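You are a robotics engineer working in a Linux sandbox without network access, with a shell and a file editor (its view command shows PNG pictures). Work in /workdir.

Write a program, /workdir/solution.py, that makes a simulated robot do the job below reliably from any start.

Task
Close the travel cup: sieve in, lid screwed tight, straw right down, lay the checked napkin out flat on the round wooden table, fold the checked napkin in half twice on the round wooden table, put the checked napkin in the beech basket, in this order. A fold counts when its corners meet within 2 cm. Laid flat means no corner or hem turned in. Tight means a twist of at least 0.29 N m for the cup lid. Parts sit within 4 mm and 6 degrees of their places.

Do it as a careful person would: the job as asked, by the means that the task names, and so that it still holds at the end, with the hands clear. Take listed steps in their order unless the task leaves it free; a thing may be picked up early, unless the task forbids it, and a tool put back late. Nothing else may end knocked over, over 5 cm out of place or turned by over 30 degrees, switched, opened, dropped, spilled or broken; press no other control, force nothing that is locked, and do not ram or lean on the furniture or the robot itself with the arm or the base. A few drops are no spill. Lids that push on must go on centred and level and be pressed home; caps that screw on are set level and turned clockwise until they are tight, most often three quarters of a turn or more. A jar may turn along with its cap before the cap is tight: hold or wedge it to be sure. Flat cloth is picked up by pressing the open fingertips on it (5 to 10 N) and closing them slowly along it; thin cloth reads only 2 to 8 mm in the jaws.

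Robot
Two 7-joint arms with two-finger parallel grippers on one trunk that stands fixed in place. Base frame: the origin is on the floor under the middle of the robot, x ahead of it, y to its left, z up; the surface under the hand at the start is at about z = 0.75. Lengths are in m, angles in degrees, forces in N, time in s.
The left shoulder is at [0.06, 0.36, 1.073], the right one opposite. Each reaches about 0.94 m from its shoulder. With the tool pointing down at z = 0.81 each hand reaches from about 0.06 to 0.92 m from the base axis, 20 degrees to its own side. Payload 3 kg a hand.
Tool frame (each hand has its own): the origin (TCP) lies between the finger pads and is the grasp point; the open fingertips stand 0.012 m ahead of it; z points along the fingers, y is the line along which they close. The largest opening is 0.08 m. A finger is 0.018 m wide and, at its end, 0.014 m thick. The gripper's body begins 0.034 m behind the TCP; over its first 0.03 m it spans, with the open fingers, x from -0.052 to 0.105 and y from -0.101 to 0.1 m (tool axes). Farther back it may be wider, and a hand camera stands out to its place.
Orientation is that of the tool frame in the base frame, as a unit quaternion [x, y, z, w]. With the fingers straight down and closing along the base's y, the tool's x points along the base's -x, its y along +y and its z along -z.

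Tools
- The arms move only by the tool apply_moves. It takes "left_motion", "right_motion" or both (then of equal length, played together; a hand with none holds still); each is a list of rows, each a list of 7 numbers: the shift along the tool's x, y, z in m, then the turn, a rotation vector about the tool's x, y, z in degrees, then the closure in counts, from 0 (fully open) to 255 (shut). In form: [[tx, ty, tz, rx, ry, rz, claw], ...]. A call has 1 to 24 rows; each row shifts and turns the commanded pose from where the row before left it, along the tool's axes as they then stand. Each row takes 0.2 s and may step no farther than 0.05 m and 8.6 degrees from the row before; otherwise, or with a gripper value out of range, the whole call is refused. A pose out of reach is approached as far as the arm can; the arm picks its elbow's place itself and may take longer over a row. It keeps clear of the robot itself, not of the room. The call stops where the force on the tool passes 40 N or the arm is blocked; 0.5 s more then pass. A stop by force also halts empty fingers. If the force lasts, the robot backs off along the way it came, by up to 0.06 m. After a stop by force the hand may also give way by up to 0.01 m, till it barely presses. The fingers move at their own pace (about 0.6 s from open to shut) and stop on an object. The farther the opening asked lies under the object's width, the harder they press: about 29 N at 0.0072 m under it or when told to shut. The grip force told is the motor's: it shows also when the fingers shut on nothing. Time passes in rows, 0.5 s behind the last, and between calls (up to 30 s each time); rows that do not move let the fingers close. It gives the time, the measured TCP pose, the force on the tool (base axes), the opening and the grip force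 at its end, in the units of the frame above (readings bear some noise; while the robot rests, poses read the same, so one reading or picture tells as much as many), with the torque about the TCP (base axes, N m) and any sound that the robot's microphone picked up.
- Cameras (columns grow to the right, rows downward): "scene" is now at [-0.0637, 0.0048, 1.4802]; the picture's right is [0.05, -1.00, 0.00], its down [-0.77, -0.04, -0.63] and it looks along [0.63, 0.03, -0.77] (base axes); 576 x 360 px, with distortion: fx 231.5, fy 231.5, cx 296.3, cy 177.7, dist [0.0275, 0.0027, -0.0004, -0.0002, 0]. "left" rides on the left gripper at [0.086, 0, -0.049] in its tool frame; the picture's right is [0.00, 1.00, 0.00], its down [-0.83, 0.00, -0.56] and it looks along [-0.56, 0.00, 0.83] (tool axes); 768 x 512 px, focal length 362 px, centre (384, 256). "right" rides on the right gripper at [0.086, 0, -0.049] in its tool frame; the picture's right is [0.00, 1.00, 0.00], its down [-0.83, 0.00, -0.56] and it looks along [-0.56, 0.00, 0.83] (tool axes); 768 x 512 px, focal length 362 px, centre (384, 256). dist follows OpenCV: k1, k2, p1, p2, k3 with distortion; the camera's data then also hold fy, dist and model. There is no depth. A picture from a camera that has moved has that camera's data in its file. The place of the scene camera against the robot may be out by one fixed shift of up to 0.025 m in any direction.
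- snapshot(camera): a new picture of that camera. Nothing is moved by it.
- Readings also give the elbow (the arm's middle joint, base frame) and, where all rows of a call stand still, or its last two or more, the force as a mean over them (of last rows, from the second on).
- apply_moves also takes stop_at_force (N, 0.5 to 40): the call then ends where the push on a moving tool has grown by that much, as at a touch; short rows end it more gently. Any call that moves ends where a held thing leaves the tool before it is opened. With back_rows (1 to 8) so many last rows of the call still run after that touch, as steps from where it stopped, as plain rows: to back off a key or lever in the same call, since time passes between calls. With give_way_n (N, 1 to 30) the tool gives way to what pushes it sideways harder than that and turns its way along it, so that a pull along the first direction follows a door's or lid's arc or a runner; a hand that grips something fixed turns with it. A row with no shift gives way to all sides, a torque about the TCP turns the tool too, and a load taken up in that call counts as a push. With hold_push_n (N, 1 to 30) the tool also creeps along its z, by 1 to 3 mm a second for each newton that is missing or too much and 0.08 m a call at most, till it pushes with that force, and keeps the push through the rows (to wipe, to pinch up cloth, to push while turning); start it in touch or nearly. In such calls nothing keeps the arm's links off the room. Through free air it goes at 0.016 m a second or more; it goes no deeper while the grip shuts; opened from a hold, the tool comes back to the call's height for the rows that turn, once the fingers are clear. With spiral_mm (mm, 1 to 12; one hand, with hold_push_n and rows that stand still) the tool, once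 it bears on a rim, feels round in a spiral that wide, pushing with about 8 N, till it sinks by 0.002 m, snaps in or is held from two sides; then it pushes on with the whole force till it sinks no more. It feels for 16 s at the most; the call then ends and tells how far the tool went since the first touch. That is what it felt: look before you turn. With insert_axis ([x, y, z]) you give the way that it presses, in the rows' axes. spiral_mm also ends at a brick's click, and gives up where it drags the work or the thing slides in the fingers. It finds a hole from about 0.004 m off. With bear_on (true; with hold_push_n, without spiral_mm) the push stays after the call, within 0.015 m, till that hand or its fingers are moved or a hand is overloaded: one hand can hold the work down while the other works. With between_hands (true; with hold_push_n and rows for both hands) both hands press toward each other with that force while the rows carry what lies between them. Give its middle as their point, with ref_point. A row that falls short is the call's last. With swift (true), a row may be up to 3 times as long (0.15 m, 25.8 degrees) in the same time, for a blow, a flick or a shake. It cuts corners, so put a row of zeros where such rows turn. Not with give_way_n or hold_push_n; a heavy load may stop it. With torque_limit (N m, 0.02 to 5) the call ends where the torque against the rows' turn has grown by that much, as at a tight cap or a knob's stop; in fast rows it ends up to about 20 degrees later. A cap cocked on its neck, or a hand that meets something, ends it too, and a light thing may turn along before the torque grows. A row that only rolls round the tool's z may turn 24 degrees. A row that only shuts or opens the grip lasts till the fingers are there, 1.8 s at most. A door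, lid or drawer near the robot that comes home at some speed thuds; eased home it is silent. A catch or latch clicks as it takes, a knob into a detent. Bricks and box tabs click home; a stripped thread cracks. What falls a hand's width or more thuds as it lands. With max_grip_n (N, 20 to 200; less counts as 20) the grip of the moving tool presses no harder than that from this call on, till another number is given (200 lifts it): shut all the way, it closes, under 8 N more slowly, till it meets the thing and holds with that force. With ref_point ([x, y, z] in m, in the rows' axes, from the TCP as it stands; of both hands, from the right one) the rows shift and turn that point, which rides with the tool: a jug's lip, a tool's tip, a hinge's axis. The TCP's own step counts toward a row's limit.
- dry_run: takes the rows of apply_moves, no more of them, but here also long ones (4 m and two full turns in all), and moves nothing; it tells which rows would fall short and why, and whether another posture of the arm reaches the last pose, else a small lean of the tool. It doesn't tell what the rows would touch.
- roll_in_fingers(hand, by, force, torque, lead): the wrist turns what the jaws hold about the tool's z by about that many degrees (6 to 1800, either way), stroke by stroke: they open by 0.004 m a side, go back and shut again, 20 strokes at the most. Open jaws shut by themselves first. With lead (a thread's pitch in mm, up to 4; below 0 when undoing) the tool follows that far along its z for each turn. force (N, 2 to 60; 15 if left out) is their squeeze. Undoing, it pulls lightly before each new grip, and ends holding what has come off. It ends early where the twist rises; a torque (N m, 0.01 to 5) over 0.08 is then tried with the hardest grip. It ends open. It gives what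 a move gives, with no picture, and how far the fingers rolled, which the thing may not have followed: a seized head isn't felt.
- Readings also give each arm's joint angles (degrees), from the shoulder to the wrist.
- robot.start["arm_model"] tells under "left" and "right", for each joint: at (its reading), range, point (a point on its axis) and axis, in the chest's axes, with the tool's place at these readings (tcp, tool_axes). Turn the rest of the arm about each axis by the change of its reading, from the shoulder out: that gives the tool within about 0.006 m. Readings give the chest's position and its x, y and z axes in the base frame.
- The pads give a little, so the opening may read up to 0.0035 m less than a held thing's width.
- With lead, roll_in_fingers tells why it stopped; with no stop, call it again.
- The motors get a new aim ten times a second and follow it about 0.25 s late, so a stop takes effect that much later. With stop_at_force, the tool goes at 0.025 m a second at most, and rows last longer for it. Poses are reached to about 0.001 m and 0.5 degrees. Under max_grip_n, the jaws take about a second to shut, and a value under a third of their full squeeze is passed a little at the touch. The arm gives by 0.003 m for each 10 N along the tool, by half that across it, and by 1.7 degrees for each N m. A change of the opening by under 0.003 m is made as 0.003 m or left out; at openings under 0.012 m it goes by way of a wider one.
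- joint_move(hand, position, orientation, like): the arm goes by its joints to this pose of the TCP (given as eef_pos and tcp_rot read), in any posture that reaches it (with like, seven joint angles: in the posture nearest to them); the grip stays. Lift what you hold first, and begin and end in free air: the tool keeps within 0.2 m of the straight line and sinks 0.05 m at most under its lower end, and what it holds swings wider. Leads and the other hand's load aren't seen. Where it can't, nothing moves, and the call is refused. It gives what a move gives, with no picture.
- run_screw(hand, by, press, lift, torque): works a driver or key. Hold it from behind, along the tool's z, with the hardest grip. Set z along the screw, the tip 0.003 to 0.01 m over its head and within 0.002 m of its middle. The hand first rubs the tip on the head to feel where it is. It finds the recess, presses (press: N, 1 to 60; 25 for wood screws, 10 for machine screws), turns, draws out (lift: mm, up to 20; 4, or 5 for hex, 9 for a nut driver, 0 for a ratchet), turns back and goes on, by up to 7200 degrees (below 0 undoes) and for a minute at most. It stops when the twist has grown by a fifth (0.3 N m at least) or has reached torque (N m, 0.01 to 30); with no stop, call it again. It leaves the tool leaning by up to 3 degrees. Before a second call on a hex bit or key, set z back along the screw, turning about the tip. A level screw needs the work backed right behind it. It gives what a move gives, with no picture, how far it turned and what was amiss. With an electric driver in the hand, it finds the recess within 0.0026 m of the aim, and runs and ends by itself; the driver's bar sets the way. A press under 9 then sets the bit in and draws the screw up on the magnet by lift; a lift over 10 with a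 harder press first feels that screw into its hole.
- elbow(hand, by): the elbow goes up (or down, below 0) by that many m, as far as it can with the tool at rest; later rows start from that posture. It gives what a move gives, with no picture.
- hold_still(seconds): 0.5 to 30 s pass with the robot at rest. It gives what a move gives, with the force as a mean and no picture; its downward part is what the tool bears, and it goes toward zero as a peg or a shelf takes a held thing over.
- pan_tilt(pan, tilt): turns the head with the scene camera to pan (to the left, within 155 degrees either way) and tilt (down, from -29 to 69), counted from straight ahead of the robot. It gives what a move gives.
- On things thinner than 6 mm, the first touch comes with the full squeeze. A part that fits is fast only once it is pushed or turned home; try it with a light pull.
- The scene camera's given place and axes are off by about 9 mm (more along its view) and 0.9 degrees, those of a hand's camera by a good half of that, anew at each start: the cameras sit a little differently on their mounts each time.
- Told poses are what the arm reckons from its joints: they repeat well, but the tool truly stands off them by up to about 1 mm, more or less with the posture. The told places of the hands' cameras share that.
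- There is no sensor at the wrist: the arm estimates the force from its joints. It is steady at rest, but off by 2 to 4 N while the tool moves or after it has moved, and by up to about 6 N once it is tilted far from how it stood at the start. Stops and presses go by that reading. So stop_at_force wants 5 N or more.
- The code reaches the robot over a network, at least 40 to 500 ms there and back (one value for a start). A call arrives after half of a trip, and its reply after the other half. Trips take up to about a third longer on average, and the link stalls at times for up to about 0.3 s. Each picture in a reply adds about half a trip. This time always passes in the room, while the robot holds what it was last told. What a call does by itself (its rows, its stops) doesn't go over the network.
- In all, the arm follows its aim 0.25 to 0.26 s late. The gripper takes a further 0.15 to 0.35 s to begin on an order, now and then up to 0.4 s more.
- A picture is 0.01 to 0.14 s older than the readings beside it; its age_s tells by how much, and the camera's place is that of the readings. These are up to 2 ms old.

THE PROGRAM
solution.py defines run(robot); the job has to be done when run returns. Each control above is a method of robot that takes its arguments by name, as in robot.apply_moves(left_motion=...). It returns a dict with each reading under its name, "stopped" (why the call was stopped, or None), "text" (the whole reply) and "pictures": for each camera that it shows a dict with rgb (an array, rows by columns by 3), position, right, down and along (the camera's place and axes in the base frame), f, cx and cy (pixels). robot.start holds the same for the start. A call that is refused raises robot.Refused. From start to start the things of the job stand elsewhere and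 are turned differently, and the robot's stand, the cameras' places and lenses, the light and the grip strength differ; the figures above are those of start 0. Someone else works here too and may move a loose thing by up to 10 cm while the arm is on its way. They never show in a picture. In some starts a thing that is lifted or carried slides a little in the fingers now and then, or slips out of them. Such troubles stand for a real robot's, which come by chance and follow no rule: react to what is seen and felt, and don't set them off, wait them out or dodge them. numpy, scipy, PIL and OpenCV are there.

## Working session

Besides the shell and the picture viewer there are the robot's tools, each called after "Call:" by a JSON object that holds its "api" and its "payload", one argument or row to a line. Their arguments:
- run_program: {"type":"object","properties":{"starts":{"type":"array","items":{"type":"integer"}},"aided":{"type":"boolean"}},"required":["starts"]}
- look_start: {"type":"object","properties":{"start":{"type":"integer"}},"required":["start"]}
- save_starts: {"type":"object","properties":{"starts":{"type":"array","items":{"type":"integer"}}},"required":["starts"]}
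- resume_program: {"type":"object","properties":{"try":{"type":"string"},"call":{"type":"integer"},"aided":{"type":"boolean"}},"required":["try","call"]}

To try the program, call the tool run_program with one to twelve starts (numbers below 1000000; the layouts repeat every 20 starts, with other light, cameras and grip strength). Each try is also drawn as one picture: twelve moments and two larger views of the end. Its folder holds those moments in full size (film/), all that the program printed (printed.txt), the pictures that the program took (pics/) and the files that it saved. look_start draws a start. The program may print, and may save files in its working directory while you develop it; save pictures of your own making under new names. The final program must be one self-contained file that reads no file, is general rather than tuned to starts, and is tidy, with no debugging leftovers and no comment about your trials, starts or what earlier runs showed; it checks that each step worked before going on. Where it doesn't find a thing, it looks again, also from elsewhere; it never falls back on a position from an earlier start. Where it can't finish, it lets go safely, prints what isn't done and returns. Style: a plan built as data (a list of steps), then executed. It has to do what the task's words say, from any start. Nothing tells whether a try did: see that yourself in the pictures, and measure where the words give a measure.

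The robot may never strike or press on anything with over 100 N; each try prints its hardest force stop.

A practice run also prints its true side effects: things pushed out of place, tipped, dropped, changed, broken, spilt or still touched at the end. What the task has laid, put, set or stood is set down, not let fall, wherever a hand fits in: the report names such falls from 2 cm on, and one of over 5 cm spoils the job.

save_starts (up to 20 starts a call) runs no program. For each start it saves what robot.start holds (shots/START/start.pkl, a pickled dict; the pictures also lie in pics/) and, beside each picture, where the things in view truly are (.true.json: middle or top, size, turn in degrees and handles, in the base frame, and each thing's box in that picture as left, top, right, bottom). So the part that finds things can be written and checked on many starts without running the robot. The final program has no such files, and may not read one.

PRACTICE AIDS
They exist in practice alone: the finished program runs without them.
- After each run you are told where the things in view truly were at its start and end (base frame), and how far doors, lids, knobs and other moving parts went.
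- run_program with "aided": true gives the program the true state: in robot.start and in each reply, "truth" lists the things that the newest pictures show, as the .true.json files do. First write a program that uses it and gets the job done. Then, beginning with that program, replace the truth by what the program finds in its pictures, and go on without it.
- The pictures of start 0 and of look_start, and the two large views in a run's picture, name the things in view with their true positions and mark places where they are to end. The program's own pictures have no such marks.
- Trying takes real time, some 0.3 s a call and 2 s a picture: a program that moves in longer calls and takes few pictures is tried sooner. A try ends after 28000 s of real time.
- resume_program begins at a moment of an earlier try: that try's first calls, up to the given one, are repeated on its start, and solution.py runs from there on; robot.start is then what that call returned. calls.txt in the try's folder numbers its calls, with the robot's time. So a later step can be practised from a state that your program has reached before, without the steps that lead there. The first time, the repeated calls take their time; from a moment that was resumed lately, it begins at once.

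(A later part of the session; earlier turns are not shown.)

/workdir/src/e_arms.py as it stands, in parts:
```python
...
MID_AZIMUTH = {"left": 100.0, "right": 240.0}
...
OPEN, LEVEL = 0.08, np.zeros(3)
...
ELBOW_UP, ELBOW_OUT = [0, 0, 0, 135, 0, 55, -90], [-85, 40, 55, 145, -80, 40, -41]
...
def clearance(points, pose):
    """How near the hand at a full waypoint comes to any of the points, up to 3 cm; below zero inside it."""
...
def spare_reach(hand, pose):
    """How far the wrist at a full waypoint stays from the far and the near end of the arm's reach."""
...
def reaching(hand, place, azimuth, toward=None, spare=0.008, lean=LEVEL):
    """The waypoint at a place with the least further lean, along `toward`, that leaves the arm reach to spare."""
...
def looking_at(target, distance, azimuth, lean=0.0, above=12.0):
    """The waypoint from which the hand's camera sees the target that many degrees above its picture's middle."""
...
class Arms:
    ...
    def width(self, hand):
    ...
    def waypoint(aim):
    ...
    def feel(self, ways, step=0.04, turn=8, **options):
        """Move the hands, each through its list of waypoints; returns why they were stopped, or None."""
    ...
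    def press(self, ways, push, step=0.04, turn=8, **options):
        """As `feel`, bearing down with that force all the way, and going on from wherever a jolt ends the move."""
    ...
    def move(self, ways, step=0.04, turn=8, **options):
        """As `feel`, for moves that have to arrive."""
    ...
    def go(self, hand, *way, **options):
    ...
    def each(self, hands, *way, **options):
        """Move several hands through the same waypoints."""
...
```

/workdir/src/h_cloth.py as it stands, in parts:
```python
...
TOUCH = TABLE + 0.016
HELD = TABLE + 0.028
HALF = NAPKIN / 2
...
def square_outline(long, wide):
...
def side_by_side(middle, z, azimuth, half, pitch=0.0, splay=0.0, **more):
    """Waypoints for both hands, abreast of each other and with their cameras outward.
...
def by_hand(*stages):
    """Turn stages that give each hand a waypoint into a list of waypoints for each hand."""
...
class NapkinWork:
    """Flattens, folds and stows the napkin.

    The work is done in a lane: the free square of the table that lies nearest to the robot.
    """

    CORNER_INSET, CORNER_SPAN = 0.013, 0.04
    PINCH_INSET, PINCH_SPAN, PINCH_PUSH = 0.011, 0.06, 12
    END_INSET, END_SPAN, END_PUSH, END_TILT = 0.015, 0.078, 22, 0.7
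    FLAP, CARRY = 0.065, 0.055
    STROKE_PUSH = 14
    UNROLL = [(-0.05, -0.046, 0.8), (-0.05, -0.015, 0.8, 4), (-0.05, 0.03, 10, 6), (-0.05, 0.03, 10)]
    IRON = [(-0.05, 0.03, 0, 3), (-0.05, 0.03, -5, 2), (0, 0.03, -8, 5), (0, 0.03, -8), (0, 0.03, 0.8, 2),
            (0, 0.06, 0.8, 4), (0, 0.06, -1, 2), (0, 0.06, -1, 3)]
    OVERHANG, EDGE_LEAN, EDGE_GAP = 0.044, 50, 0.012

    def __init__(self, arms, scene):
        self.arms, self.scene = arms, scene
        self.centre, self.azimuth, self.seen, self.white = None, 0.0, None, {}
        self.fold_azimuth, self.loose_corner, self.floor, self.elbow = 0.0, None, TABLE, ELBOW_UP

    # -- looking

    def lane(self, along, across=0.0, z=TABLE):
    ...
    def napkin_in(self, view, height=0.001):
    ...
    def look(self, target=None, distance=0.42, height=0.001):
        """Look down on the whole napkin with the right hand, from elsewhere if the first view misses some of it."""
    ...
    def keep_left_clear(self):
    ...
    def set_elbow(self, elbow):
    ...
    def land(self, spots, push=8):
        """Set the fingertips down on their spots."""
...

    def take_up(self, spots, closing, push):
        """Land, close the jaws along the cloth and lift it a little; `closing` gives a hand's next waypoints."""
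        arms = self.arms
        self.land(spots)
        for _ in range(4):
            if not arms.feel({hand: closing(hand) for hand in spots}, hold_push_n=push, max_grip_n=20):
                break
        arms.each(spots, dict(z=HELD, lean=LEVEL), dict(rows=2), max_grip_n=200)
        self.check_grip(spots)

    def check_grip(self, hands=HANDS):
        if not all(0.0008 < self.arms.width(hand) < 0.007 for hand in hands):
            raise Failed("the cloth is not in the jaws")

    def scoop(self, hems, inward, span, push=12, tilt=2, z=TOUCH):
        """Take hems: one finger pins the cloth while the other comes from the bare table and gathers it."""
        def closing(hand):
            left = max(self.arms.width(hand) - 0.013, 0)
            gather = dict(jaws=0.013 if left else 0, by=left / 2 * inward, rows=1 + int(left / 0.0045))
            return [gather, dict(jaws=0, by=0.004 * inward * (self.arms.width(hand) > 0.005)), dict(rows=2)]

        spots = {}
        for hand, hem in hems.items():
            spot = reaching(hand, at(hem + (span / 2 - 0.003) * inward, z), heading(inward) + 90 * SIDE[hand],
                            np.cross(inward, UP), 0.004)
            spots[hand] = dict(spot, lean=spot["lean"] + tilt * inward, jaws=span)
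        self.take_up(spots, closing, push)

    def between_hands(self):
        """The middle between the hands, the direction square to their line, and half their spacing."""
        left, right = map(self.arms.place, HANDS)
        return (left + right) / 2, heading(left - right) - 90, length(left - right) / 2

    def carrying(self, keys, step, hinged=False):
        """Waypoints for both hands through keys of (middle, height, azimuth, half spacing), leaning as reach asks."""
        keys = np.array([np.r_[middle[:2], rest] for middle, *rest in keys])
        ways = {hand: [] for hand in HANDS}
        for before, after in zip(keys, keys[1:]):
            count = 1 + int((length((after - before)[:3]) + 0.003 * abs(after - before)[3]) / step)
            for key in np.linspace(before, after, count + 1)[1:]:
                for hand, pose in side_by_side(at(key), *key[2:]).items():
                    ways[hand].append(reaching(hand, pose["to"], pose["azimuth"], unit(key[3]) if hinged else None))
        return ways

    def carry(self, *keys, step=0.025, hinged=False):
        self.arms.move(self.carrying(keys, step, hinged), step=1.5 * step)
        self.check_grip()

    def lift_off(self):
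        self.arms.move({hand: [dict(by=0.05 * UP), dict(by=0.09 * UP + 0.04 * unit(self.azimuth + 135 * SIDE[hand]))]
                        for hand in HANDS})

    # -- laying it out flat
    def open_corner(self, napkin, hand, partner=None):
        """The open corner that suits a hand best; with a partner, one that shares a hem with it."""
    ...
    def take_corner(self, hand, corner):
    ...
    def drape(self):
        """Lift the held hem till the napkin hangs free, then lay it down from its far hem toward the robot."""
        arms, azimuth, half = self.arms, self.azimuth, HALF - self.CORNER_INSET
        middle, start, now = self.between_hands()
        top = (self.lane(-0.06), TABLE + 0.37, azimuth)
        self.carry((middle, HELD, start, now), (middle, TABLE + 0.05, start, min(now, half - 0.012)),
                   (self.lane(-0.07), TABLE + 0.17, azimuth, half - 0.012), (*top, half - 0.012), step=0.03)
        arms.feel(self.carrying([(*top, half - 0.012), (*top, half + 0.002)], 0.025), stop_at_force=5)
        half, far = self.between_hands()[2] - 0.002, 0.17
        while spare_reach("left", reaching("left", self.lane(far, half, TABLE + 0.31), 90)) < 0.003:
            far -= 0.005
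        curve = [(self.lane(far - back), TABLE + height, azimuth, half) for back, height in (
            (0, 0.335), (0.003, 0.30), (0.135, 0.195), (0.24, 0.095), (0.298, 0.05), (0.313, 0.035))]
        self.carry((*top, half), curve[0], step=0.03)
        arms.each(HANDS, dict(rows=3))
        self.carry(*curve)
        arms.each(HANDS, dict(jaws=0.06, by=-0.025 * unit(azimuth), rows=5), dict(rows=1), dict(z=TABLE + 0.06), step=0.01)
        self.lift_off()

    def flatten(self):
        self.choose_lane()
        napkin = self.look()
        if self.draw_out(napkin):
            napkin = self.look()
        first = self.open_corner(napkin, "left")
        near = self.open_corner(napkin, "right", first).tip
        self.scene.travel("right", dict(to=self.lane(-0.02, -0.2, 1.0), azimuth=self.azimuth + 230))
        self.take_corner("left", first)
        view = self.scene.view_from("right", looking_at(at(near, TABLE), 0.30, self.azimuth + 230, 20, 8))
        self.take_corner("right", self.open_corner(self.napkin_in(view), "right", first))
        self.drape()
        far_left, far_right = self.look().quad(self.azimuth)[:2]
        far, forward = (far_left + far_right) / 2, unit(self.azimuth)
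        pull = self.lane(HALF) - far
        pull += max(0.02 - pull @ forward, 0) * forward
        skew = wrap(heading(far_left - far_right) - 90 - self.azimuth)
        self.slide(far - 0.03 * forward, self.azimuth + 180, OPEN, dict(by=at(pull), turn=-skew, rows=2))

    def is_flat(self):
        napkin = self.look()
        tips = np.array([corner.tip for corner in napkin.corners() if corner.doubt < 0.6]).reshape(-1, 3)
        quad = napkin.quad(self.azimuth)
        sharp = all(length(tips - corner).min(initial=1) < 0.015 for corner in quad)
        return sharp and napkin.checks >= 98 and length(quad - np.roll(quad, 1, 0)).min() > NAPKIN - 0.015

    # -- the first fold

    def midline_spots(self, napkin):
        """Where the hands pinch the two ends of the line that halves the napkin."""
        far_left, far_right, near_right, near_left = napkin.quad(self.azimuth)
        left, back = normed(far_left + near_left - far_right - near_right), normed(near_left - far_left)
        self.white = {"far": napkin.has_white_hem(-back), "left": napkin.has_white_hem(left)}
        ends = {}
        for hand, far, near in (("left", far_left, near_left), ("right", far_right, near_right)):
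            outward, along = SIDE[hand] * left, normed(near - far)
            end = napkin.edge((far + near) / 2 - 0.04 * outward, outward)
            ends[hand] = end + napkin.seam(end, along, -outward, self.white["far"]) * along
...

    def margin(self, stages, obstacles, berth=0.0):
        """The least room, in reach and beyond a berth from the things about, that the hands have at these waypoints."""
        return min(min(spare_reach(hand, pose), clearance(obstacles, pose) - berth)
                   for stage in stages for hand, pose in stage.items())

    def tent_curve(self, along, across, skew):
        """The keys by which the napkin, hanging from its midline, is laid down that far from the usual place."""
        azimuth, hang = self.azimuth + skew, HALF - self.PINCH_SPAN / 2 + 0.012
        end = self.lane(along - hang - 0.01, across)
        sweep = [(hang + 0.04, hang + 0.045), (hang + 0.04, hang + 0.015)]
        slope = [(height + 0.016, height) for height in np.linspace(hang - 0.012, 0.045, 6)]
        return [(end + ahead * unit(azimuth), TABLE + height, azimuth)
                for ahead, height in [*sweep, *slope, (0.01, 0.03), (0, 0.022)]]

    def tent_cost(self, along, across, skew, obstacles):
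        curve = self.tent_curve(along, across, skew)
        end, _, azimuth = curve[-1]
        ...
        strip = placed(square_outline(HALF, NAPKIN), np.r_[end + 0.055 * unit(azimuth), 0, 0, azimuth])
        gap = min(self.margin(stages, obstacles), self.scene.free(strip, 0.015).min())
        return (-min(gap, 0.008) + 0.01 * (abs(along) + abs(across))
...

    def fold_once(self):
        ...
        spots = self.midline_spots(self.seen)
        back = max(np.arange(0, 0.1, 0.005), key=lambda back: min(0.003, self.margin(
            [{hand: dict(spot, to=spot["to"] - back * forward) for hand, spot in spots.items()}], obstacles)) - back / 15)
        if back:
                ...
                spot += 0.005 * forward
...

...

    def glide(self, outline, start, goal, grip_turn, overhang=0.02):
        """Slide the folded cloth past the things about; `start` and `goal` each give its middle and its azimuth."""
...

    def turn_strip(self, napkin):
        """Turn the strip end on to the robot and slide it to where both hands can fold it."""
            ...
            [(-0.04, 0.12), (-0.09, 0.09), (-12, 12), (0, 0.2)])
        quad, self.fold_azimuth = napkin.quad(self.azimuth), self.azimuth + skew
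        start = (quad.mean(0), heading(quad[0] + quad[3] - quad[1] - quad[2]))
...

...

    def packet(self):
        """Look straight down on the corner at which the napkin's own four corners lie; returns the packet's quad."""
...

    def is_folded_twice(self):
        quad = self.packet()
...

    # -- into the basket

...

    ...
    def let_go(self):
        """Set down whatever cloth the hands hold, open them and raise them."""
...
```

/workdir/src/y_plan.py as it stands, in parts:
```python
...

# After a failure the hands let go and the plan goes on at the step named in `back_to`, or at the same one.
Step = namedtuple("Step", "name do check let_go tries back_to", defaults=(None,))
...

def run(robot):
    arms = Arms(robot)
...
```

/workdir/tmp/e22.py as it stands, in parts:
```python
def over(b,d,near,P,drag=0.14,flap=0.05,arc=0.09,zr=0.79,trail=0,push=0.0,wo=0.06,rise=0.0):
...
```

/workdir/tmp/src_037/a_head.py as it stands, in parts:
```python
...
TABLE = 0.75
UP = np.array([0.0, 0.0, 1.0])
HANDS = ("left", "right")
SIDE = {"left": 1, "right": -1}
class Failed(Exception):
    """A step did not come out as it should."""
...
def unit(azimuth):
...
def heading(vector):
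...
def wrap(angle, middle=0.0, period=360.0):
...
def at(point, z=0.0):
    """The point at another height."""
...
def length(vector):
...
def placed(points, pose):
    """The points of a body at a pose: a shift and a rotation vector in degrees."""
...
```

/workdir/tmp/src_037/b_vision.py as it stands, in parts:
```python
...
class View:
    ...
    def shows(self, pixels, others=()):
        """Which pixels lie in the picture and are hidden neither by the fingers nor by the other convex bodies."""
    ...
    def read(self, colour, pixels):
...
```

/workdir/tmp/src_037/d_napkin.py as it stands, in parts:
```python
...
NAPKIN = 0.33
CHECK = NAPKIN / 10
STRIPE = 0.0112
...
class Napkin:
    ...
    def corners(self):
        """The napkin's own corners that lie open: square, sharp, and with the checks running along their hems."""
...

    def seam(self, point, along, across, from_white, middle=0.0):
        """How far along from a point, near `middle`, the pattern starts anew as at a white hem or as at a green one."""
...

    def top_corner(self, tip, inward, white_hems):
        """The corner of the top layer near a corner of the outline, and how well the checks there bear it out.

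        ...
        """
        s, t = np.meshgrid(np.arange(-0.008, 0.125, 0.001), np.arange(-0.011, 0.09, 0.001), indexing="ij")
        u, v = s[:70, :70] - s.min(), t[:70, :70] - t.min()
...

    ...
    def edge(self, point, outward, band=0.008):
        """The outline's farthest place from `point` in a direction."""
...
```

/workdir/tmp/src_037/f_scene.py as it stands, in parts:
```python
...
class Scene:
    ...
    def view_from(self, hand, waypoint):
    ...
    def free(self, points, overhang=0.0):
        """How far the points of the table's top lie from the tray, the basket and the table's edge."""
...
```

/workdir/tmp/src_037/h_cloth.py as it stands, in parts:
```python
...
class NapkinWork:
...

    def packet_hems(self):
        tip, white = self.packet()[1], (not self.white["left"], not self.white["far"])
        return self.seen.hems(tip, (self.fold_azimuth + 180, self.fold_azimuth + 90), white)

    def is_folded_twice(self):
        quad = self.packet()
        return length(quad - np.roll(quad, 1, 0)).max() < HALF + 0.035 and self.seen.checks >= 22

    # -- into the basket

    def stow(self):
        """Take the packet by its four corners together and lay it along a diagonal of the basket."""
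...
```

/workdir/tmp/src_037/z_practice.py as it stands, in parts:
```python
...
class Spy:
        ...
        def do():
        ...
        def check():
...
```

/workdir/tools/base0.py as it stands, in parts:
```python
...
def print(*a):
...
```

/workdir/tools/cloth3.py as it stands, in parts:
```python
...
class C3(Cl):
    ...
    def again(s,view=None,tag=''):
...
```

View /workdir/tmp/m.png

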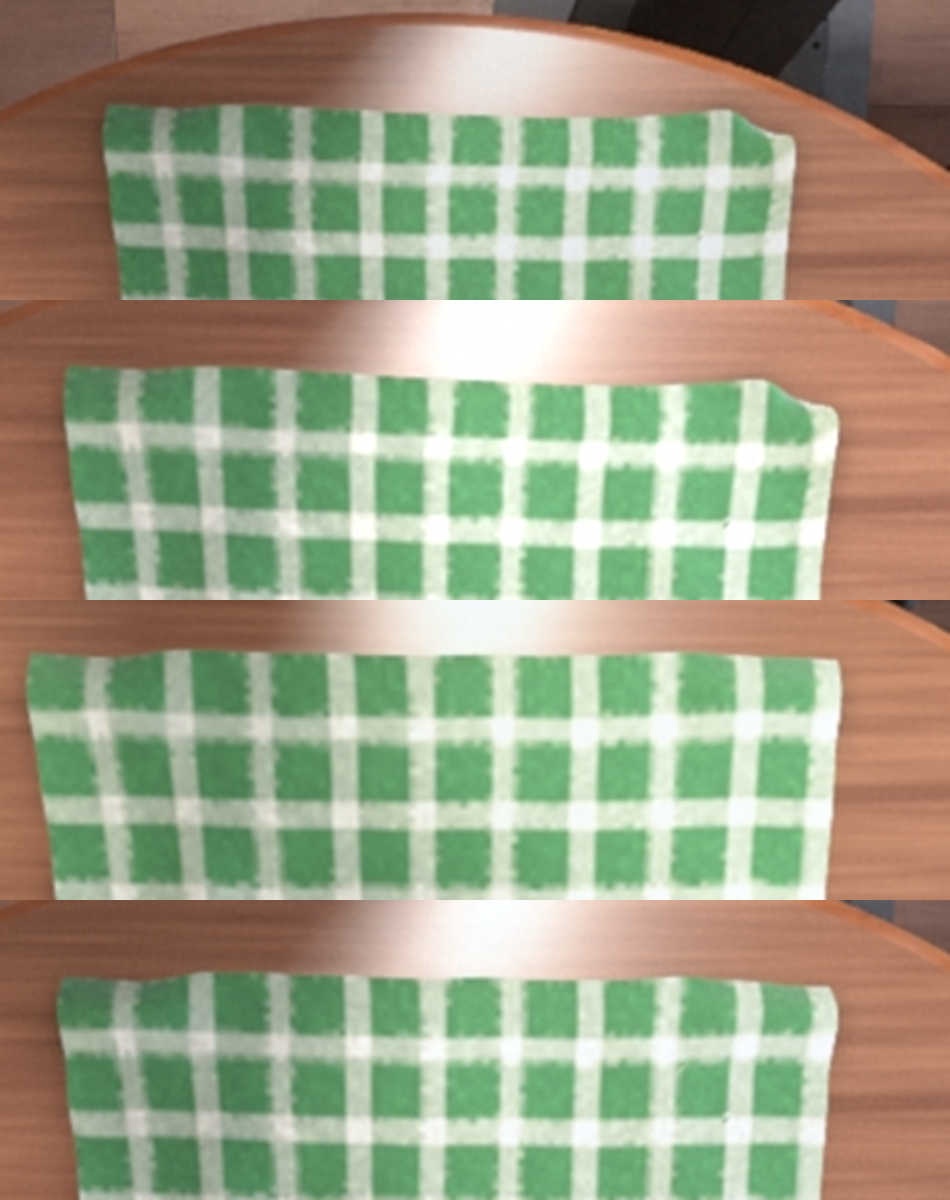

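```bash
cd /workdir; rm -rf tmp/src_038; cp -r src tmp/src_038
python3 - <<'E'
import re
def sub(f,a,b,n=1):
    s=open(f).read(); assert s.count(a)>=1,(f,a[:50]); open(f,'w').write(s.replace(a,b,n))
def between(f,a,b,new):
    s=open(f).read(); i=s.index(a); j=s.index(b,i); open(f,'w').write(s[:i]+new+s[j:])
d='src/d_napkin.py'; h='src/h_cloth.py'; y='src/y_plan.py'
between(d,'    def seam(self','    def top_corner','''    def seam(self, point, along, across, from_white, checks=2, middle=0.0):
        """How far along from a point, near `middle`, the pattern starts anew as at a white hem or as at a green one.

        The stripes are read over so many checks' length round the point, on a band that runs across from it.
        """
        s, t = np.meshgrid(np.arange(-0.5, 0.5, 0.01) * checks * CHECK, np.arange(0.003, 0.029, 0.001))
        pixels = self.view.pixels(point + s[..., None] * along + t[..., None] * across)
        tone = np.ma.masked_array(self.view.read(green, pixels), ~self.view.shows(pixels))
        pallor = (tone.mean(1, keepdims=True) - tone).filled(0)
        stripe = np.angle(np.sum(pallor * np.exp(2j * np.pi * s / CHECK))) / (2 * np.pi) * CHECK
        return wrap(stripe + (-0.5 if from_white else 0.5) * STRIPE, middle, CHECK)

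''')
sub(d,'np.arange(-0.008, 0.125, 0.001), np.arange(-0.011, 0.09, 0.001)','np.arange(-0.004, 0.125, 0.001), np.arange(-0.008, 0.09, 0.001)')

sub(h,'''    FLAP, CARRY = 0.065, 0.055
    STROKE_PUSH = 14
    UNROLL = [(-0.05, -0.046, 0.8), (-0.05, -0.015, 0.8, 4), (-0.05, 0.03, 10, 6), (-0.05, 0.03, 10)]
    IRON = [(-0.05, 0.03, 0, 3), (-0.05, 0.03, -5, 2), (0, 0.03, -8, 5), (0, 0.03, -8), (0, 0.03, 0.8, 2),
            (0, 0.06, 0.8, 4), (0, 0.06, -1, 2), (0, 0.06, -1, 3)]
''','''    SHORT_FLAP, LONG_FLAP, CARRY = 0.048, 0.068, 0.055
    STROKE_PUSH, DRAW_PUSH, DRAW_TILT = 14, 12, 0.8
''')
between(h,'        spots = {}\n        for hand, hem in hems.items():','    def between_hands','''        spots = {}
        for hand, hem in hems.items():
            spot = reaching(hand, at(hem + (span / 2 - 0.003) * inward, z), heading(inward) + 90 * SIDE[hand],
                            np.cross(inward, UP), 0.004)
            spots[hand] = dict(spot, lean=spot["lean"] + tilt * inward, jaws=span)
        self.take_up(spots, closing, push)

    def draw_top(self, hem):
        """Pin the lower layers at a hem with one finger and draw the top layer up to it with the other."""
        way, obstacles = min(hem.short - 0.004, 0.04), self.scene.obstacles()
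        place = at(hem.place - (hem.short + 0.019) / 2 * hem.outward, TOUCH + 0.001)
        spots = [reaching("right", place, heading(hem.outward) + turn, np.cross(hem.outward, UP), 0.004)
                 for turn in (-90, 90)]
        spots = [dict(spot, lean=spot["lean"] - self.DRAW_TILT * hem.outward, jaws=hem.short + 0.014) for spot in spots]
        spot = max(spots, key=lambda spot: min(clearance(obstacles, spot), 0.006)
                   - 1e-5 * abs(wrap(spot["azimuth"] - MID_AZIMUTH["right"])))
        if clearance(obstacles, spot) > 0.003:
            self.land({"right": spot}, self.DRAW_PUSH)
            draw = dict(jaws=spot["jaws"] - way, by=way / 2 * hem.outward, rows=1 + int(way / 0.003))
            self.arms.feel({"right": [draw, dict(rows=2)]}, hold_push_n=self.DRAW_PUSH, max_grip_n=20)
            self.arms.go("right", dict(by=0.05 * UP))

    def even_out(self, hems):
        """Draw the top layer out wherever it ends short; `hems` looks how the layers meet."""
        for _ in range(3):
            hem = max(hems(), key=lambda hem: hem.short)
            if hem.short < 0.014:
                break
            self.draw_top(hem)

''')
between(h,'    def take_up(self','    def scoop','''    def take_up(self, spots, closing, push):
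        """Land, close the jaws along the cloth and lift it a little; `closing` gives a hand's next waypoints.

        Where a hand gets no hold, the cloth is spread out again.
        """
        arms = self.arms
        self.land(spots)
        for _ in range(4):
            if not arms.feel({hand: closing(hand) for hand in spots}, hold_push_n=push, max_grip_n=20):
                break
        arms.each(spots, dict(z=HELD, lean=LEVEL), dict(rows=2), max_grip_n=200)
        if not self.holds_cloth(spots):
            self.spread(spots)
            raise Failed("the fingers get no hold on the cloth")

    def spread(self, spots):
        """Put the gathered cloth down and open the jaws along it, back to the spots where they landed."""
        arms = self.arms
        arms.move({hand: [dict(z=spot["to"][2] + 0.003, lean=spot["lean"], rows=2)] for hand, spot in spots.items()})
        arms.press({hand: [dict(rows=3), dict(to=spot["to"][:2], jaws=spot["jaws"], rows=10), dict(rows=2)]
                    for hand, spot in spots.items()}, 8)
        arms.each(spots, dict(z=TABLE + 0.07))

    def holds_cloth(self, hands=HANDS):
        return all(0.0008 < self.arms.width(hand) < 0.012 for hand in hands)

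    def check_grip(self, hands=HANDS):
        if not self.holds_cloth(hands):
            raise Failed("the cloth has slipped out of the jaws")

''')
sub(h,'''        view = self.scene.view_from("right", looking_at(at(near, TABLE), 0.30, self.azimuth + 230, 20, 8))
        self.take_corner("right", self.open_corner(self.napkin_in(view), "right", first))
        self.drape()
''','''        for _ in range(3):
            view = self.scene.view_from("right", looking_at(at(near, TABLE), 0.30, self.azimuth + 230, 20, 8))
            second = self.open_corner(self.napkin_in(view), "right", first)
            with suppress(Failed):
                self.take_corner("right", second)
                break
        self.check_grip()
        self.drape()
''')
sub(h,'.min(initial=1) < 0.015 for corner in quad)','.min(initial=1) < 0.0135 for corner in quad)')
between(h,'        self.lift_off()\n\n    def is_folded_once','    def glide','''        self.lift_off()
        self.fold_azimuth, self.scene.napkin_place = curve[0][2] + 90, curve[-1][0] + HALF / 3 * forward
        self.even_out(self.strip_hems)

    def strip_hems(self):
        """How the layers meet at the two open corners of the napkin folded once."""
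        napkin, white = self.look(self.scene.napkin_place, 0.35, 0.002), self.white
        _, far, near, _ = napkin.quad(self.fold_azimuth)
        along = self.fold_azimuth = heading(far - near)
        return (napkin.hems(far, (along + 90, along + 180), (white["far"], white["left"]))
                + napkin.hems(near, (along + 90, along), (white["far"], not white["left"])))

    def is_folded_once(self):
        short = max(hem.short for hem in self.strip_hems())
        quad = self.seen.quad(self.fold_azimuth)
        far, right, near, _ = length(quad - np.roll(quad, -1, 0))
        return short < 0.02 and right < NAPKIN + 0.022 and max(far, near) < HALF + 0.022 and self.seen.checks >= 45

    # -- the second fold

    def fold_stages(self, near, azimuth, drag):
        """The hands' waypoints that matter when the strip's end at `near` is scooped, drawn back and carried over."""
        half, start, end = HALF / 2 + 0.005 - self.END_INSET, self.LONG_FLAP - drag, NAPKIN - drag - self.SHORT_FLAP
        stages = [(-0.005, TOUCH, 0, 0, 0), (0.036, TOUCH, 0, 0, OPEN), (start, HELD, -8, 6, 0),
                  (start + self.CARRY, HELD + self.CARRY, 0, 6, 0), (end - 0.075, TOUCH + self.CARRY, 0, 6, 0),
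                  (end, TOUCH, 6, 3, 0), (end + 0.02, TOUCH, 8, 3, 0.04), (end + 0.02, TOUCH + 0.05, 8, 3, 0.04)]
        return [side_by_side(near + along * unit(azimuth), z, azimuth, half, pitch, splay, jaws=jaws)
                for along, z, pitch, splay, jaws in stages]

    def fold_cost(self, middle, azimuth, drag, obstacles):
        forward = unit(azimuth)
        strip = placed(square_outline(NAPKIN + 0.01, HALF + 0.005), np.r_[middle, 0, 0, azimuth])
        end = middle + (HALF / 2 - drag) * forward
        packet = placed(square_outline(HALF + 0.01, HALF + 0.01), np.r_[end, 0, 0, azimuth])
        reach, room = self.margins(self.fold_stages(middle - HALF * forward, azimuth, drag), obstacles)
        gaps = np.minimum([self.scene.free(np.vstack([strip, packet])).min(), reach, room - 0.008], 0.008)
        return -gaps.sum() + 0.025 * drag - 0.018 * middle[0] + 1e-4 * abs(azimuth - self.azimuth)

''')
between(h,'    def margin(self','    def tent_curve','''    def margins(self, stages, obstacles):
        """The least reach to spare and the least room from the things about that the hands have at these waypoints."""
        poses = [pair for stage in stages for pair in stage.items()]
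        return min(spare_reach(*pair) for pair in poses), min(clearance(obstacles, pose) for _, pose in poses)

''')
sub(h,'gap = min(self.margin(stages, obstacles), self','gap = min(*self.margins(stages, obstacles), self')
sub(h,'min(0.003, self.margin(','min(0.003, *self.margins(')
between(h,'        quad, self.fold_azimuth = napkin.quad(self.azimuth), self.azimuth + skew','    def packet(self)','''        start = (napkin.quad(self.fold_azimuth).mean(0), self.fold_azimuth)
        goal = self.scene.napkin_place, self.fold_azimuth = self.lane(along, across), self.azimuth + skew
        self.glide(square_outline(NAPKIN + 0.01, HALF + 0.005), start, goal, 270)

    def fold_twice(self):
        """Take the strip's near end by both corners and lay it on the far end."""
        self.turn_strip(self.seen)
        far = self.take_end(self.look())
        self.carry_over(far)
        grips = self.lay_flap(far)
        self.loose_corner = far["right"]
        self.keep_left_clear()
        for share in (0.5, 0.96, 0):
            grip, corner = ((1 - share) * places["right"] + share * places["left"] for places in (grips, far))
            self.unroll(grip, self.fold_azimuth, (corner - grip) @ unit(self.fold_azimuth))
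        self.even_out(self.packet_hems)

    def take_end(self, napkin):
        """Scoop up the strip's near end and draw it back as far as the fold needs; returns the far corners."""
        far_left, far_right, near_right, near_left = quad = napkin.quad(self.fold_azimuth)
        azimuth = self.fold_azimuth = heading(far_left + far_right - near_left - near_right)
        forward, left, obstacles = unit(azimuth), unit(azimuth + 90), self.scene.obstacles()
        drag = min(np.arange(0, 0.2, 0.004), key=lambda drag: self.fold_cost(quad.mean(0), azimuth, drag, obstacles))
        hems = {}
        for hand, corner in (("right", near_right), ("left", near_left)):
            outward = SIDE[hand] * left
            side = napkin.edge(corner + 0.04 * (forward - outward), outward, 0.035)
            hems[hand] = napkin.edge(side - self.END_INSET * outward, -forward)
        self.set_elbow(ELBOW_OUT)
        self.scoop(hems, forward, self.END_SPAN, self.END_PUSH, self.END_TILT, TOUCH + 0.001)
        middle, start, half = self.between_hands()
        self.arms.move(by_hand(side_by_side(middle - 0.3 * drag * forward, HELD, start, half - 0.0005, 0, 5),
                               side_by_side(middle - drag * forward, HELD, start, half - 0.0005, -6, 6)), step=0.015)
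        self.scene.napkin_place = quad.mean(0) - drag * forward
        return {"left": far_left - drag * forward, "right": far_right - drag * forward}

    def see_far_corners(self, far):
        """Bring the far corners up to date from the hands' cameras; returns what each of them shows of the napkin."""
        self.check_grip()
        seen = {hand: self.napkin_in(self.scene.view(hand), 0.003) for hand in HANDS}
        for hand, napkin in seen.items():
            tip = napkin.tip(far[hand], unit(self.fold_azimuth + 45 * SIDE[hand]))
            far[hand] = far[hand] if tip is None else tip
        return seen

    def carry_over(self, far):
        """Carry the held end over the strip and pin it down where a long flap would reach the far corners."""
        arms, (middle, start, half), azimuth = self.arms, self.between_hands(), self.fold_azimuth
        forward, left = unit(azimuth), unit(azimuth + 90)

        def near_goal(back, z, pitch, splay, **more):
            place = (far["left"] + far["right"]) / 2 - (self.LONG_FLAP + back) * forward
            place += ((far["right"] - place) @ left + self.END_INSET + half - 0.002) * left
            skew = np.clip(wrap(heading(far["left"] - far["right"]) - 90 - azimuth), -6, 6)
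            return side_by_side(place, z, azimuth + skew, half, pitch, splay, **more)

        arms.move(by_hand(side_by_side(middle + 0.01 * forward, HELD + 0.007, start, half, -6, 6),
                          side_by_side(middle + self.CARRY * forward, HELD + self.CARRY, start, half, 0, 6),
                          near_goal(self.CARRY, TOUCH + self.CARRY, 0, 6), near_goal(0.028, TOUCH + 0.03, 4, 4),
                          {hand: dict(rows=2) for hand in HANDS}), step=0.015)
        self.see_far_corners(far)
        arms.move(by_hand(near_goal(0.001, TOUCH + 0.005, 4, 3), near_goal(0, TOUCH + 0.003, 4, 3, rows=2)), step=0.015)
        arms.press({hand: [dict(rows=4)] for hand in HANDS}, 6)

    def flap_pull(self, hand, napkin, corner):
        """How much farther a hand should draw the held end; the checks behind its fingers tell the flap's length."""
        forward, inward = unit(self.fold_azimuth), unit(self.fold_azimuth - 90 * SIDE[hand])
        behind = at(self.arms.place(hand), TABLE + 0.004) - 0.04 * forward - 0.011 * inward
        usual = 0.04 + (self.SHORT_FLAP + self.LONG_FLAP) / 2 + 0.003
        hem = -napkin.seam(behind, -forward, inward, not self.white["left"], 1, -usual)
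        pull, pose = np.clip((corner - behind) @ forward + 0.002 - hem, 0, 0.03), self.arms.waypoint(self.arms.aim[hand])
        while pull > 0 and clearance(self.scene.obstacles(), dict(pose, to=pose["to"] + (pull + 0.02) * forward)) < 0.004:
            pull = max(pull - 0.003, 0)
        return pull

    def lay_flap(self, far):
        """Draw the held end on till its hem will meet the far one and let go of it; returns where the hands were."""
        arms, forward = self.arms, unit(self.fold_azimuth)
        for _ in range(2):
            pulls = {hand: self.flap_pull(hand, seen, far[hand]) for hand, seen in self.see_far_corners(far).items()}
            if max(pulls.values()) < 0.004:
                break
            arms.move({hand: [dict(z=TOUCH + 0.006, rows=2), dict(by=pull * forward, rows=4), dict(z=TOUCH + 0.003)]
                       for hand, pull in pulls.items()})
            arms.press({hand: [dict(rows=4)] for hand in HANDS}, 6)
        grips = {hand: arms.place(hand) for hand in HANDS}
        arms.press({hand: [dict(jaws=0.04, by=0.019 * forward + 0.001 * UP, rows=4), dict(rows=2)] for hand in HANDS}, 6)
        arms.each(HANDS, dict(z=TOUCH + 0.009, rows=2), dict(z=TOUCH + 0.06), step=0.015)
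        self.lift_off()
        return grips

    def unroll(self, place, azimuth, flap):
        """Lay the gathered hem out: one finger pins the cloth while the other strokes on, and so up to the hem."""
        arms, forward, hem = self.arms, unit(azimuth), np.clip(flap - 0.008, 0.035, 0.07)

        def stance(z, behind, ahead, pitch, rows=1):
            """The waypoint with the two fingers that far ahead of the place, and leaning forward by the pitch."""
            slope, jaws = np.sin(np.radians(pitch)), ahead - behind
            shift = (behind + jaws / 2 - 0.012 * slope) * forward + (jaws / 2 + 0.01) * abs(slope) * UP
            return dict(to=at(place, z) + shift, azimuth=azimuth - 90, lean=pitch * forward, jaws=jaws, rows=rows)

        start = (-0.05, -0.046, 0.8)
        stroke = [(-0.05, -0.015, 0.8, 4), (-0.05, 0.03, 10, 6), (-0.05, 0.03, 10), (-0.05, 0.03, 0, 3)]
        step = [(-0.05, 0.03, -5, 2), (0, 0.03, -8, 5), (0, 0.03, -8), (0, 0.03, 0.8, 2)]
        iron = [(0, hem, 0.8, 4), (0, hem, -1, 2), (0, hem, -1, 3)]
        self.land({"right": stance(TOUCH + 0.003, *start)}, self.STROKE_PUSH)
        z = arms.aim["right"][2] - stance(0, *start)["to"][2]
        arms.press({"right": [stance(z, *key) for key in stroke + step + iron]}, self.STROKE_PUSH)
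        arms.go("right", dict(by=0.01 * UP), dict(z=TOUCH + 0.06))

''')
between(h,'    def is_folded_twice','    # -- into the basket','''    def packet_hems(self):
        """How the layers meet at the loose corners of the napkin folded twice."""
        tip, white = self.packet()[1], (not self.white["left"], not self.white["far"])
        return self.seen.hems(tip, (self.fold_azimuth + 180, self.fold_azimuth + 90), white)

    def is_folded_twice(self):
        short = length([max(hem.short, 0) for hem in self.packet_hems()])
        quad = self.seen.quad(self.fold_azimuth)
        return short < 0.022 and length(quad - np.roll(quad, 1, 0)).max() < HALF + 0.03 and self.seen.checks >= 22

''')
between(y,'# After a failure','def run(','''# A step that `spoils` may undo the one before it when it fails; the plan then goes back as far as is needed.
Step = namedtuple("Step", "name do check let_go tries spoils", defaults=(False,))


def make_plan(scene, cup, napkin):
    return [
        Step("find the things", scene.survey, scene.is_known, lambda: None, 3),
        Step("put the sieve in", partial(cup.seat, "sieve"), partial(cup.is_seated, "sieve"), cup.let_go, 6),
        Step("set the lid on", partial(cup.seat, "lid"), partial(cup.is_seated, "lid"), cup.let_go, 6),
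        Step("screw the lid tight", cup.screw_lid, cup.is_lid_tight, cup.let_go, 5),
        Step("put the straw right down", cup.insert_straw, cup.is_straw_down, cup.let_go, 6),
        Step("lay the napkin out flat", napkin.flatten, napkin.is_flat, napkin.let_go, 6),
        Step("fold the napkin once", napkin.fold_once, napkin.is_folded_once, napkin.let_go, 3, True),
        Step("fold the napkin twice", napkin.fold_twice, napkin.is_folded_twice, napkin.let_go, 3, True),
        Step("put the napkin in the basket", napkin.stow, napkin.is_stowed, napkin.let_go, 3),
    ]


def execute(plan, troubles):
    """Work through the plan; returns the names of the steps that are not done."""
    def still_holds(step):
        with suppress(*troubles):
            return step.check()

    failures, index = Counter(), 0
    while index < len(plan):
        step = plan[index]
        try:
            step.do()
            if not step.check():
                raise Failed("it does not look right")
            index += 1
        except troubles as trouble:
            print(f"Could not {step.name}: {trouble}")
            with suppress(*troubles):
                step.let_go()
            failures[step.name] += 1
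            if failures[step.name] == step.tries:
                break
            while plan[index].spoils and not still_holds(plan[index - 1]):
                index -= 1
    return [step.name for step in plan[index:]]


''')
E
cat tools/build.sh; cat tools/smoke.py; grep -n "DRAW_" tmp/src_037/h_cloth.py | head -3
```

```text
#!/bin/bash
# build.sh [experiment file] : solution.py from src parts (+ practice wrapper and experiment)
cd /workdir
if [ -n "$1" ]; then cat src/[a-y]_*.py src/z_practice.py $1 > solution.py; else cat src/[a-y]_*.py > solution.py; fi
python3 -m py_compile solution.py && wc -l solution.py
"""smoke test: kinematic fake robot with a flat rendered table; napkin state from the calling step"""
import sys,os,pickle,json,traceback,time; sys.path.insert(0,'/workdir/tools')
import numpy as np,cv2
from fake import Fake; from vis import load; from snaps import snaps
from scipy.spatial.transform import Rotation as Rot
os.makedirs('/workdir/tmp/dry',exist_ok=True); os.chdir('/workdir/tmp/dry'); os.system('rm -f log.txt snaps.jsonl')
G={}; exec(compile(open('/workdir/solution.py').read(),'solution.py','exec'),G)
k=int(sys.argv[1]); O=np.r_[G['SHIFT'][k],0]; S=snaps(f'/workdir/runs/032_start{k}')
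mount=pickle.load(open('/workdir/tmp/cal021b.pkl','rb'))
real=lambda cam,tag:[load(s['file']) for s in S if s['cam']==cam and s['tag']==tag]
class F(Fake):
    near={}; rect=None; draped=1e9
    def __init__(s,k):
        super().__init__(k); s.worst=1
    def apply_moves(s,**kw):
        for h in('left','right'):
            if h+'_motion' in kw:
                p=np.array(s.st[h+'_eef_pos']); R=Rot.from_quat(s.st[h+'_tcp_rot'])
                for r in kw[h+'_motion']:
                    p=p+R.apply(r[:3]); R=R*Rot.from_rotvec(r[3:6],degrees=True); f=R.as_matrix()[:,2]; w=p-0.207*f-G['SHOULDER'][h]
                    sp=min(0.719-np.hypot(w@f,np.linalg.norm(np.cross(w,f))-0.088),np.hypot(w@f,np.linalg.norm(np.cross(w,f))-0.088)-0.21)
                    if sp<0.0: print('\nREACH',h,round(sp,3),np.round(p-O,3),[x.name for x in traceback.extract_stack()[-8:-1]]); break
                    sc=G.get('SC')
                    if sc and 'block' in sc.poses and (step:=[x.name for x in traceback.extract_stack()]) :
                        q=((sc.obstacles()-p)@R.as_matrix())[:,None]; B=G['hand_boxes'](0.08*(1-r[6]/255)); c=np.linalg.norm(np.maximum(np.maximum(B[:,0::2]-q,q-B[:,1::2]),0),axis=2).min()
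                        key=h[0]+':'+'<'.join(x for x in step[::-1] if x not in('apply_moves','call','feel','move','go','each','practise','run','<module>','sl','dr','do','execute'))
                        if c<min(0.014,s.near.get(key,(1,))[0]): s.near[key]=(round(float(c),4),G['mm'](p-O))
        return super().apply_moves(**kw)
    def joint_move(s,**k): s.st[k['hand']+'_eef_pos']=np.array(k['position']); s.st[k['hand']+'_tcp_rot']=np.array(k['orientation']); return dict(s.st)
    def snapshot(s,camera):
        names=[f.name for f in traceback.extract_stack()]; fr={f.f_code.co_name:f for f,_ in traceback.walk_stack(None)}
        if camera=='scene': return dict(pictures={camera:load(f'/workdir/shots/{k}/pics/000_scene.png')})
        if 'survey' in names: return dict(pictures={camera:s.q[camera].pop(0)})
        if 'flatten' in names and s.st['time']<s.draped: return dict(pictures={camera:real('right','')[0 if 'look' in names else -1]})
        n=G['NW']
        if 'flatten' in names: s.rect=(n.lane(-0.02),.33,.33,0)
        if 'is_flat' in names: s.rect=(n.lane(0),.33,.33,0)
        if 'fold_once' in names: s.rect=(n.lane(-fr['fold_once'].f_locals['back']),.33,.33,0)
        if 'is_folded_once' in names: s.rect=(n.lane(-0.095),.168,.33,0)
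        if 'fold_twice' in names and 'look' in names: s.rect=(s.slid,.33,.168,n.fold_azimuth)
        if 'fold_twice' in names and 'look' not in names and 'drag' in fr['fold_twice'].f_locals: s.rect=(s.slid+(0.0825-fr['fold_twice'].f_locals['drag'])*G['unit'](n.fold_azimuth),.165,.165,n.fold_azimuth)
        if n.floor>.75: s.rect=(n.scene.place('basket'),.165,.165,n.fold_azimuth)
        p=np.array(s.st[camera+'_eef_pos']); R=Rot.from_quat(s.st[camera+'_tcp_rot']).as_matrix()
        c=dict(position=p+R@[0.086,0,-0.049],right=R[:,1],down=R@[-0.827,0,-0.5622],along=R@[-0.5622,0,0.827],f=362.5,cx=384.,cy=256.,rgb=np.zeros((512,768,3)))
        v=G['View'](c,n.scene.mounts[camera]); px=np.stack(np.meshgrid(np.arange(768.),np.arange(512.)),-1); im=np.zeros((512,768,3),np.uint8)+np.uint8([180,115,85])
        P=v.points(px,.751)-s.rect[0]; a=P@G['unit'](s.rect[3])+s.rect[1]/2; b=P@G['unit'](s.rect[3]+90)+s.rect[2]/2; m=(a>0)&(a<s.rect[1])&(b>0)&(b<s.rect[2])
        im[m]=(215,220,205); im[m&(a%.033<.0225)&(b%.033<.0225)]=(85,160,100)
        P=np.abs(v.points(px,.788)-O-(.651,-.656,0)); im[(P[...,0]<.116)&(P[...,1]<.116)&~m]=(200,140,70); c["rgb"]=im; cv2.imwrite("last.png",im[:,:,::-1])
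        return dict(pictures={camera:c})
f=F(k); slide=G['NapkinWork'].slide
def sl(self,*a): slide(self,*a); f.slid=G['at'](self.arms.place('right'),.751)
G['NapkinWork'].slide=sl; drape=G['NapkinWork'].drape
def dr(self): drape(self); f.draped=0
G['NapkinWork'].drape=dr
bodies=G['Arms'].bodies; view=G['Scene'].view
def vw(self,hand):
    v=view(self,hand); G['SC']=self
    if 'block' in self.poses:
        for n,z in(('sieve',.889),('lid',.893),('straw',.948)): self.poses[n][:3]=G['at'](self.place('cup'),z)
    if np.linalg.norm(v.position-self.arms.place(hand)-self.arms.axes(hand)@[0.086,0,-0.049])>0.018: v.fingers=[]
    return v
G['Scene'].view=vw
init=G['NapkinWork'].__init__
def ini(self,*a): init(self,*a); G['NW']=self
G['NapkinWork'].__init__=ini; tc=G['Napkin'].top_corner; cnt=[0]
def top(self,tip,inward,w):
    tc(self,tip,inward,w); cnt[0]+=1; big=cnt[0]%12; return tip+(.02 if big<5 else .004)*G['unit'](inward[0])+(.012 if big<7 else .002)*G['unit'](inward[1]),.9
G['Napkin'].top_corner=top
import glob
def survey(self):
    self.__dict__.update(pickle.load(open(glob.glob(f'/workdir/runs/032_start{k}/state_flat_*.pkl')[0],'rb'))['scene']); self.travel('left',G['PARK']['left'])
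G['Scene'].survey=survey
def flatten(self): self.choose_lane(); f.draped=0; self.look()
G['NapkinWork'].flatten=flatten
G['SKIP']=G.get('SKIP') or ('sieve','lid','straw'); t=time.time(); G['run'](f); print('\nrobot time',round(f.st['time']),'cpu',round(time.time()-t))
for k_,v_ in f.near.items(): print('NEAR',k_,v_)
if len(sys.argv)>2: n=G['NW']; print(n.seen.quad(0)-O,n.seen.whole,n.seen.checks,{k:np.round(v[:3]-O,3) for k,v in n.scene.poses.items()})
49:    DRAW_PUSH, DRAW_TILTS = 7, (1, 2, 0.3, 1.5)
162:            self.land({"right": spot}, self.DRAW_PUSH)
164:            self.arms.feel({"right": [draw, dict(rows=2)]}, hold_push_n=self.DRAW_PUSH, max_grip_n=20)
```

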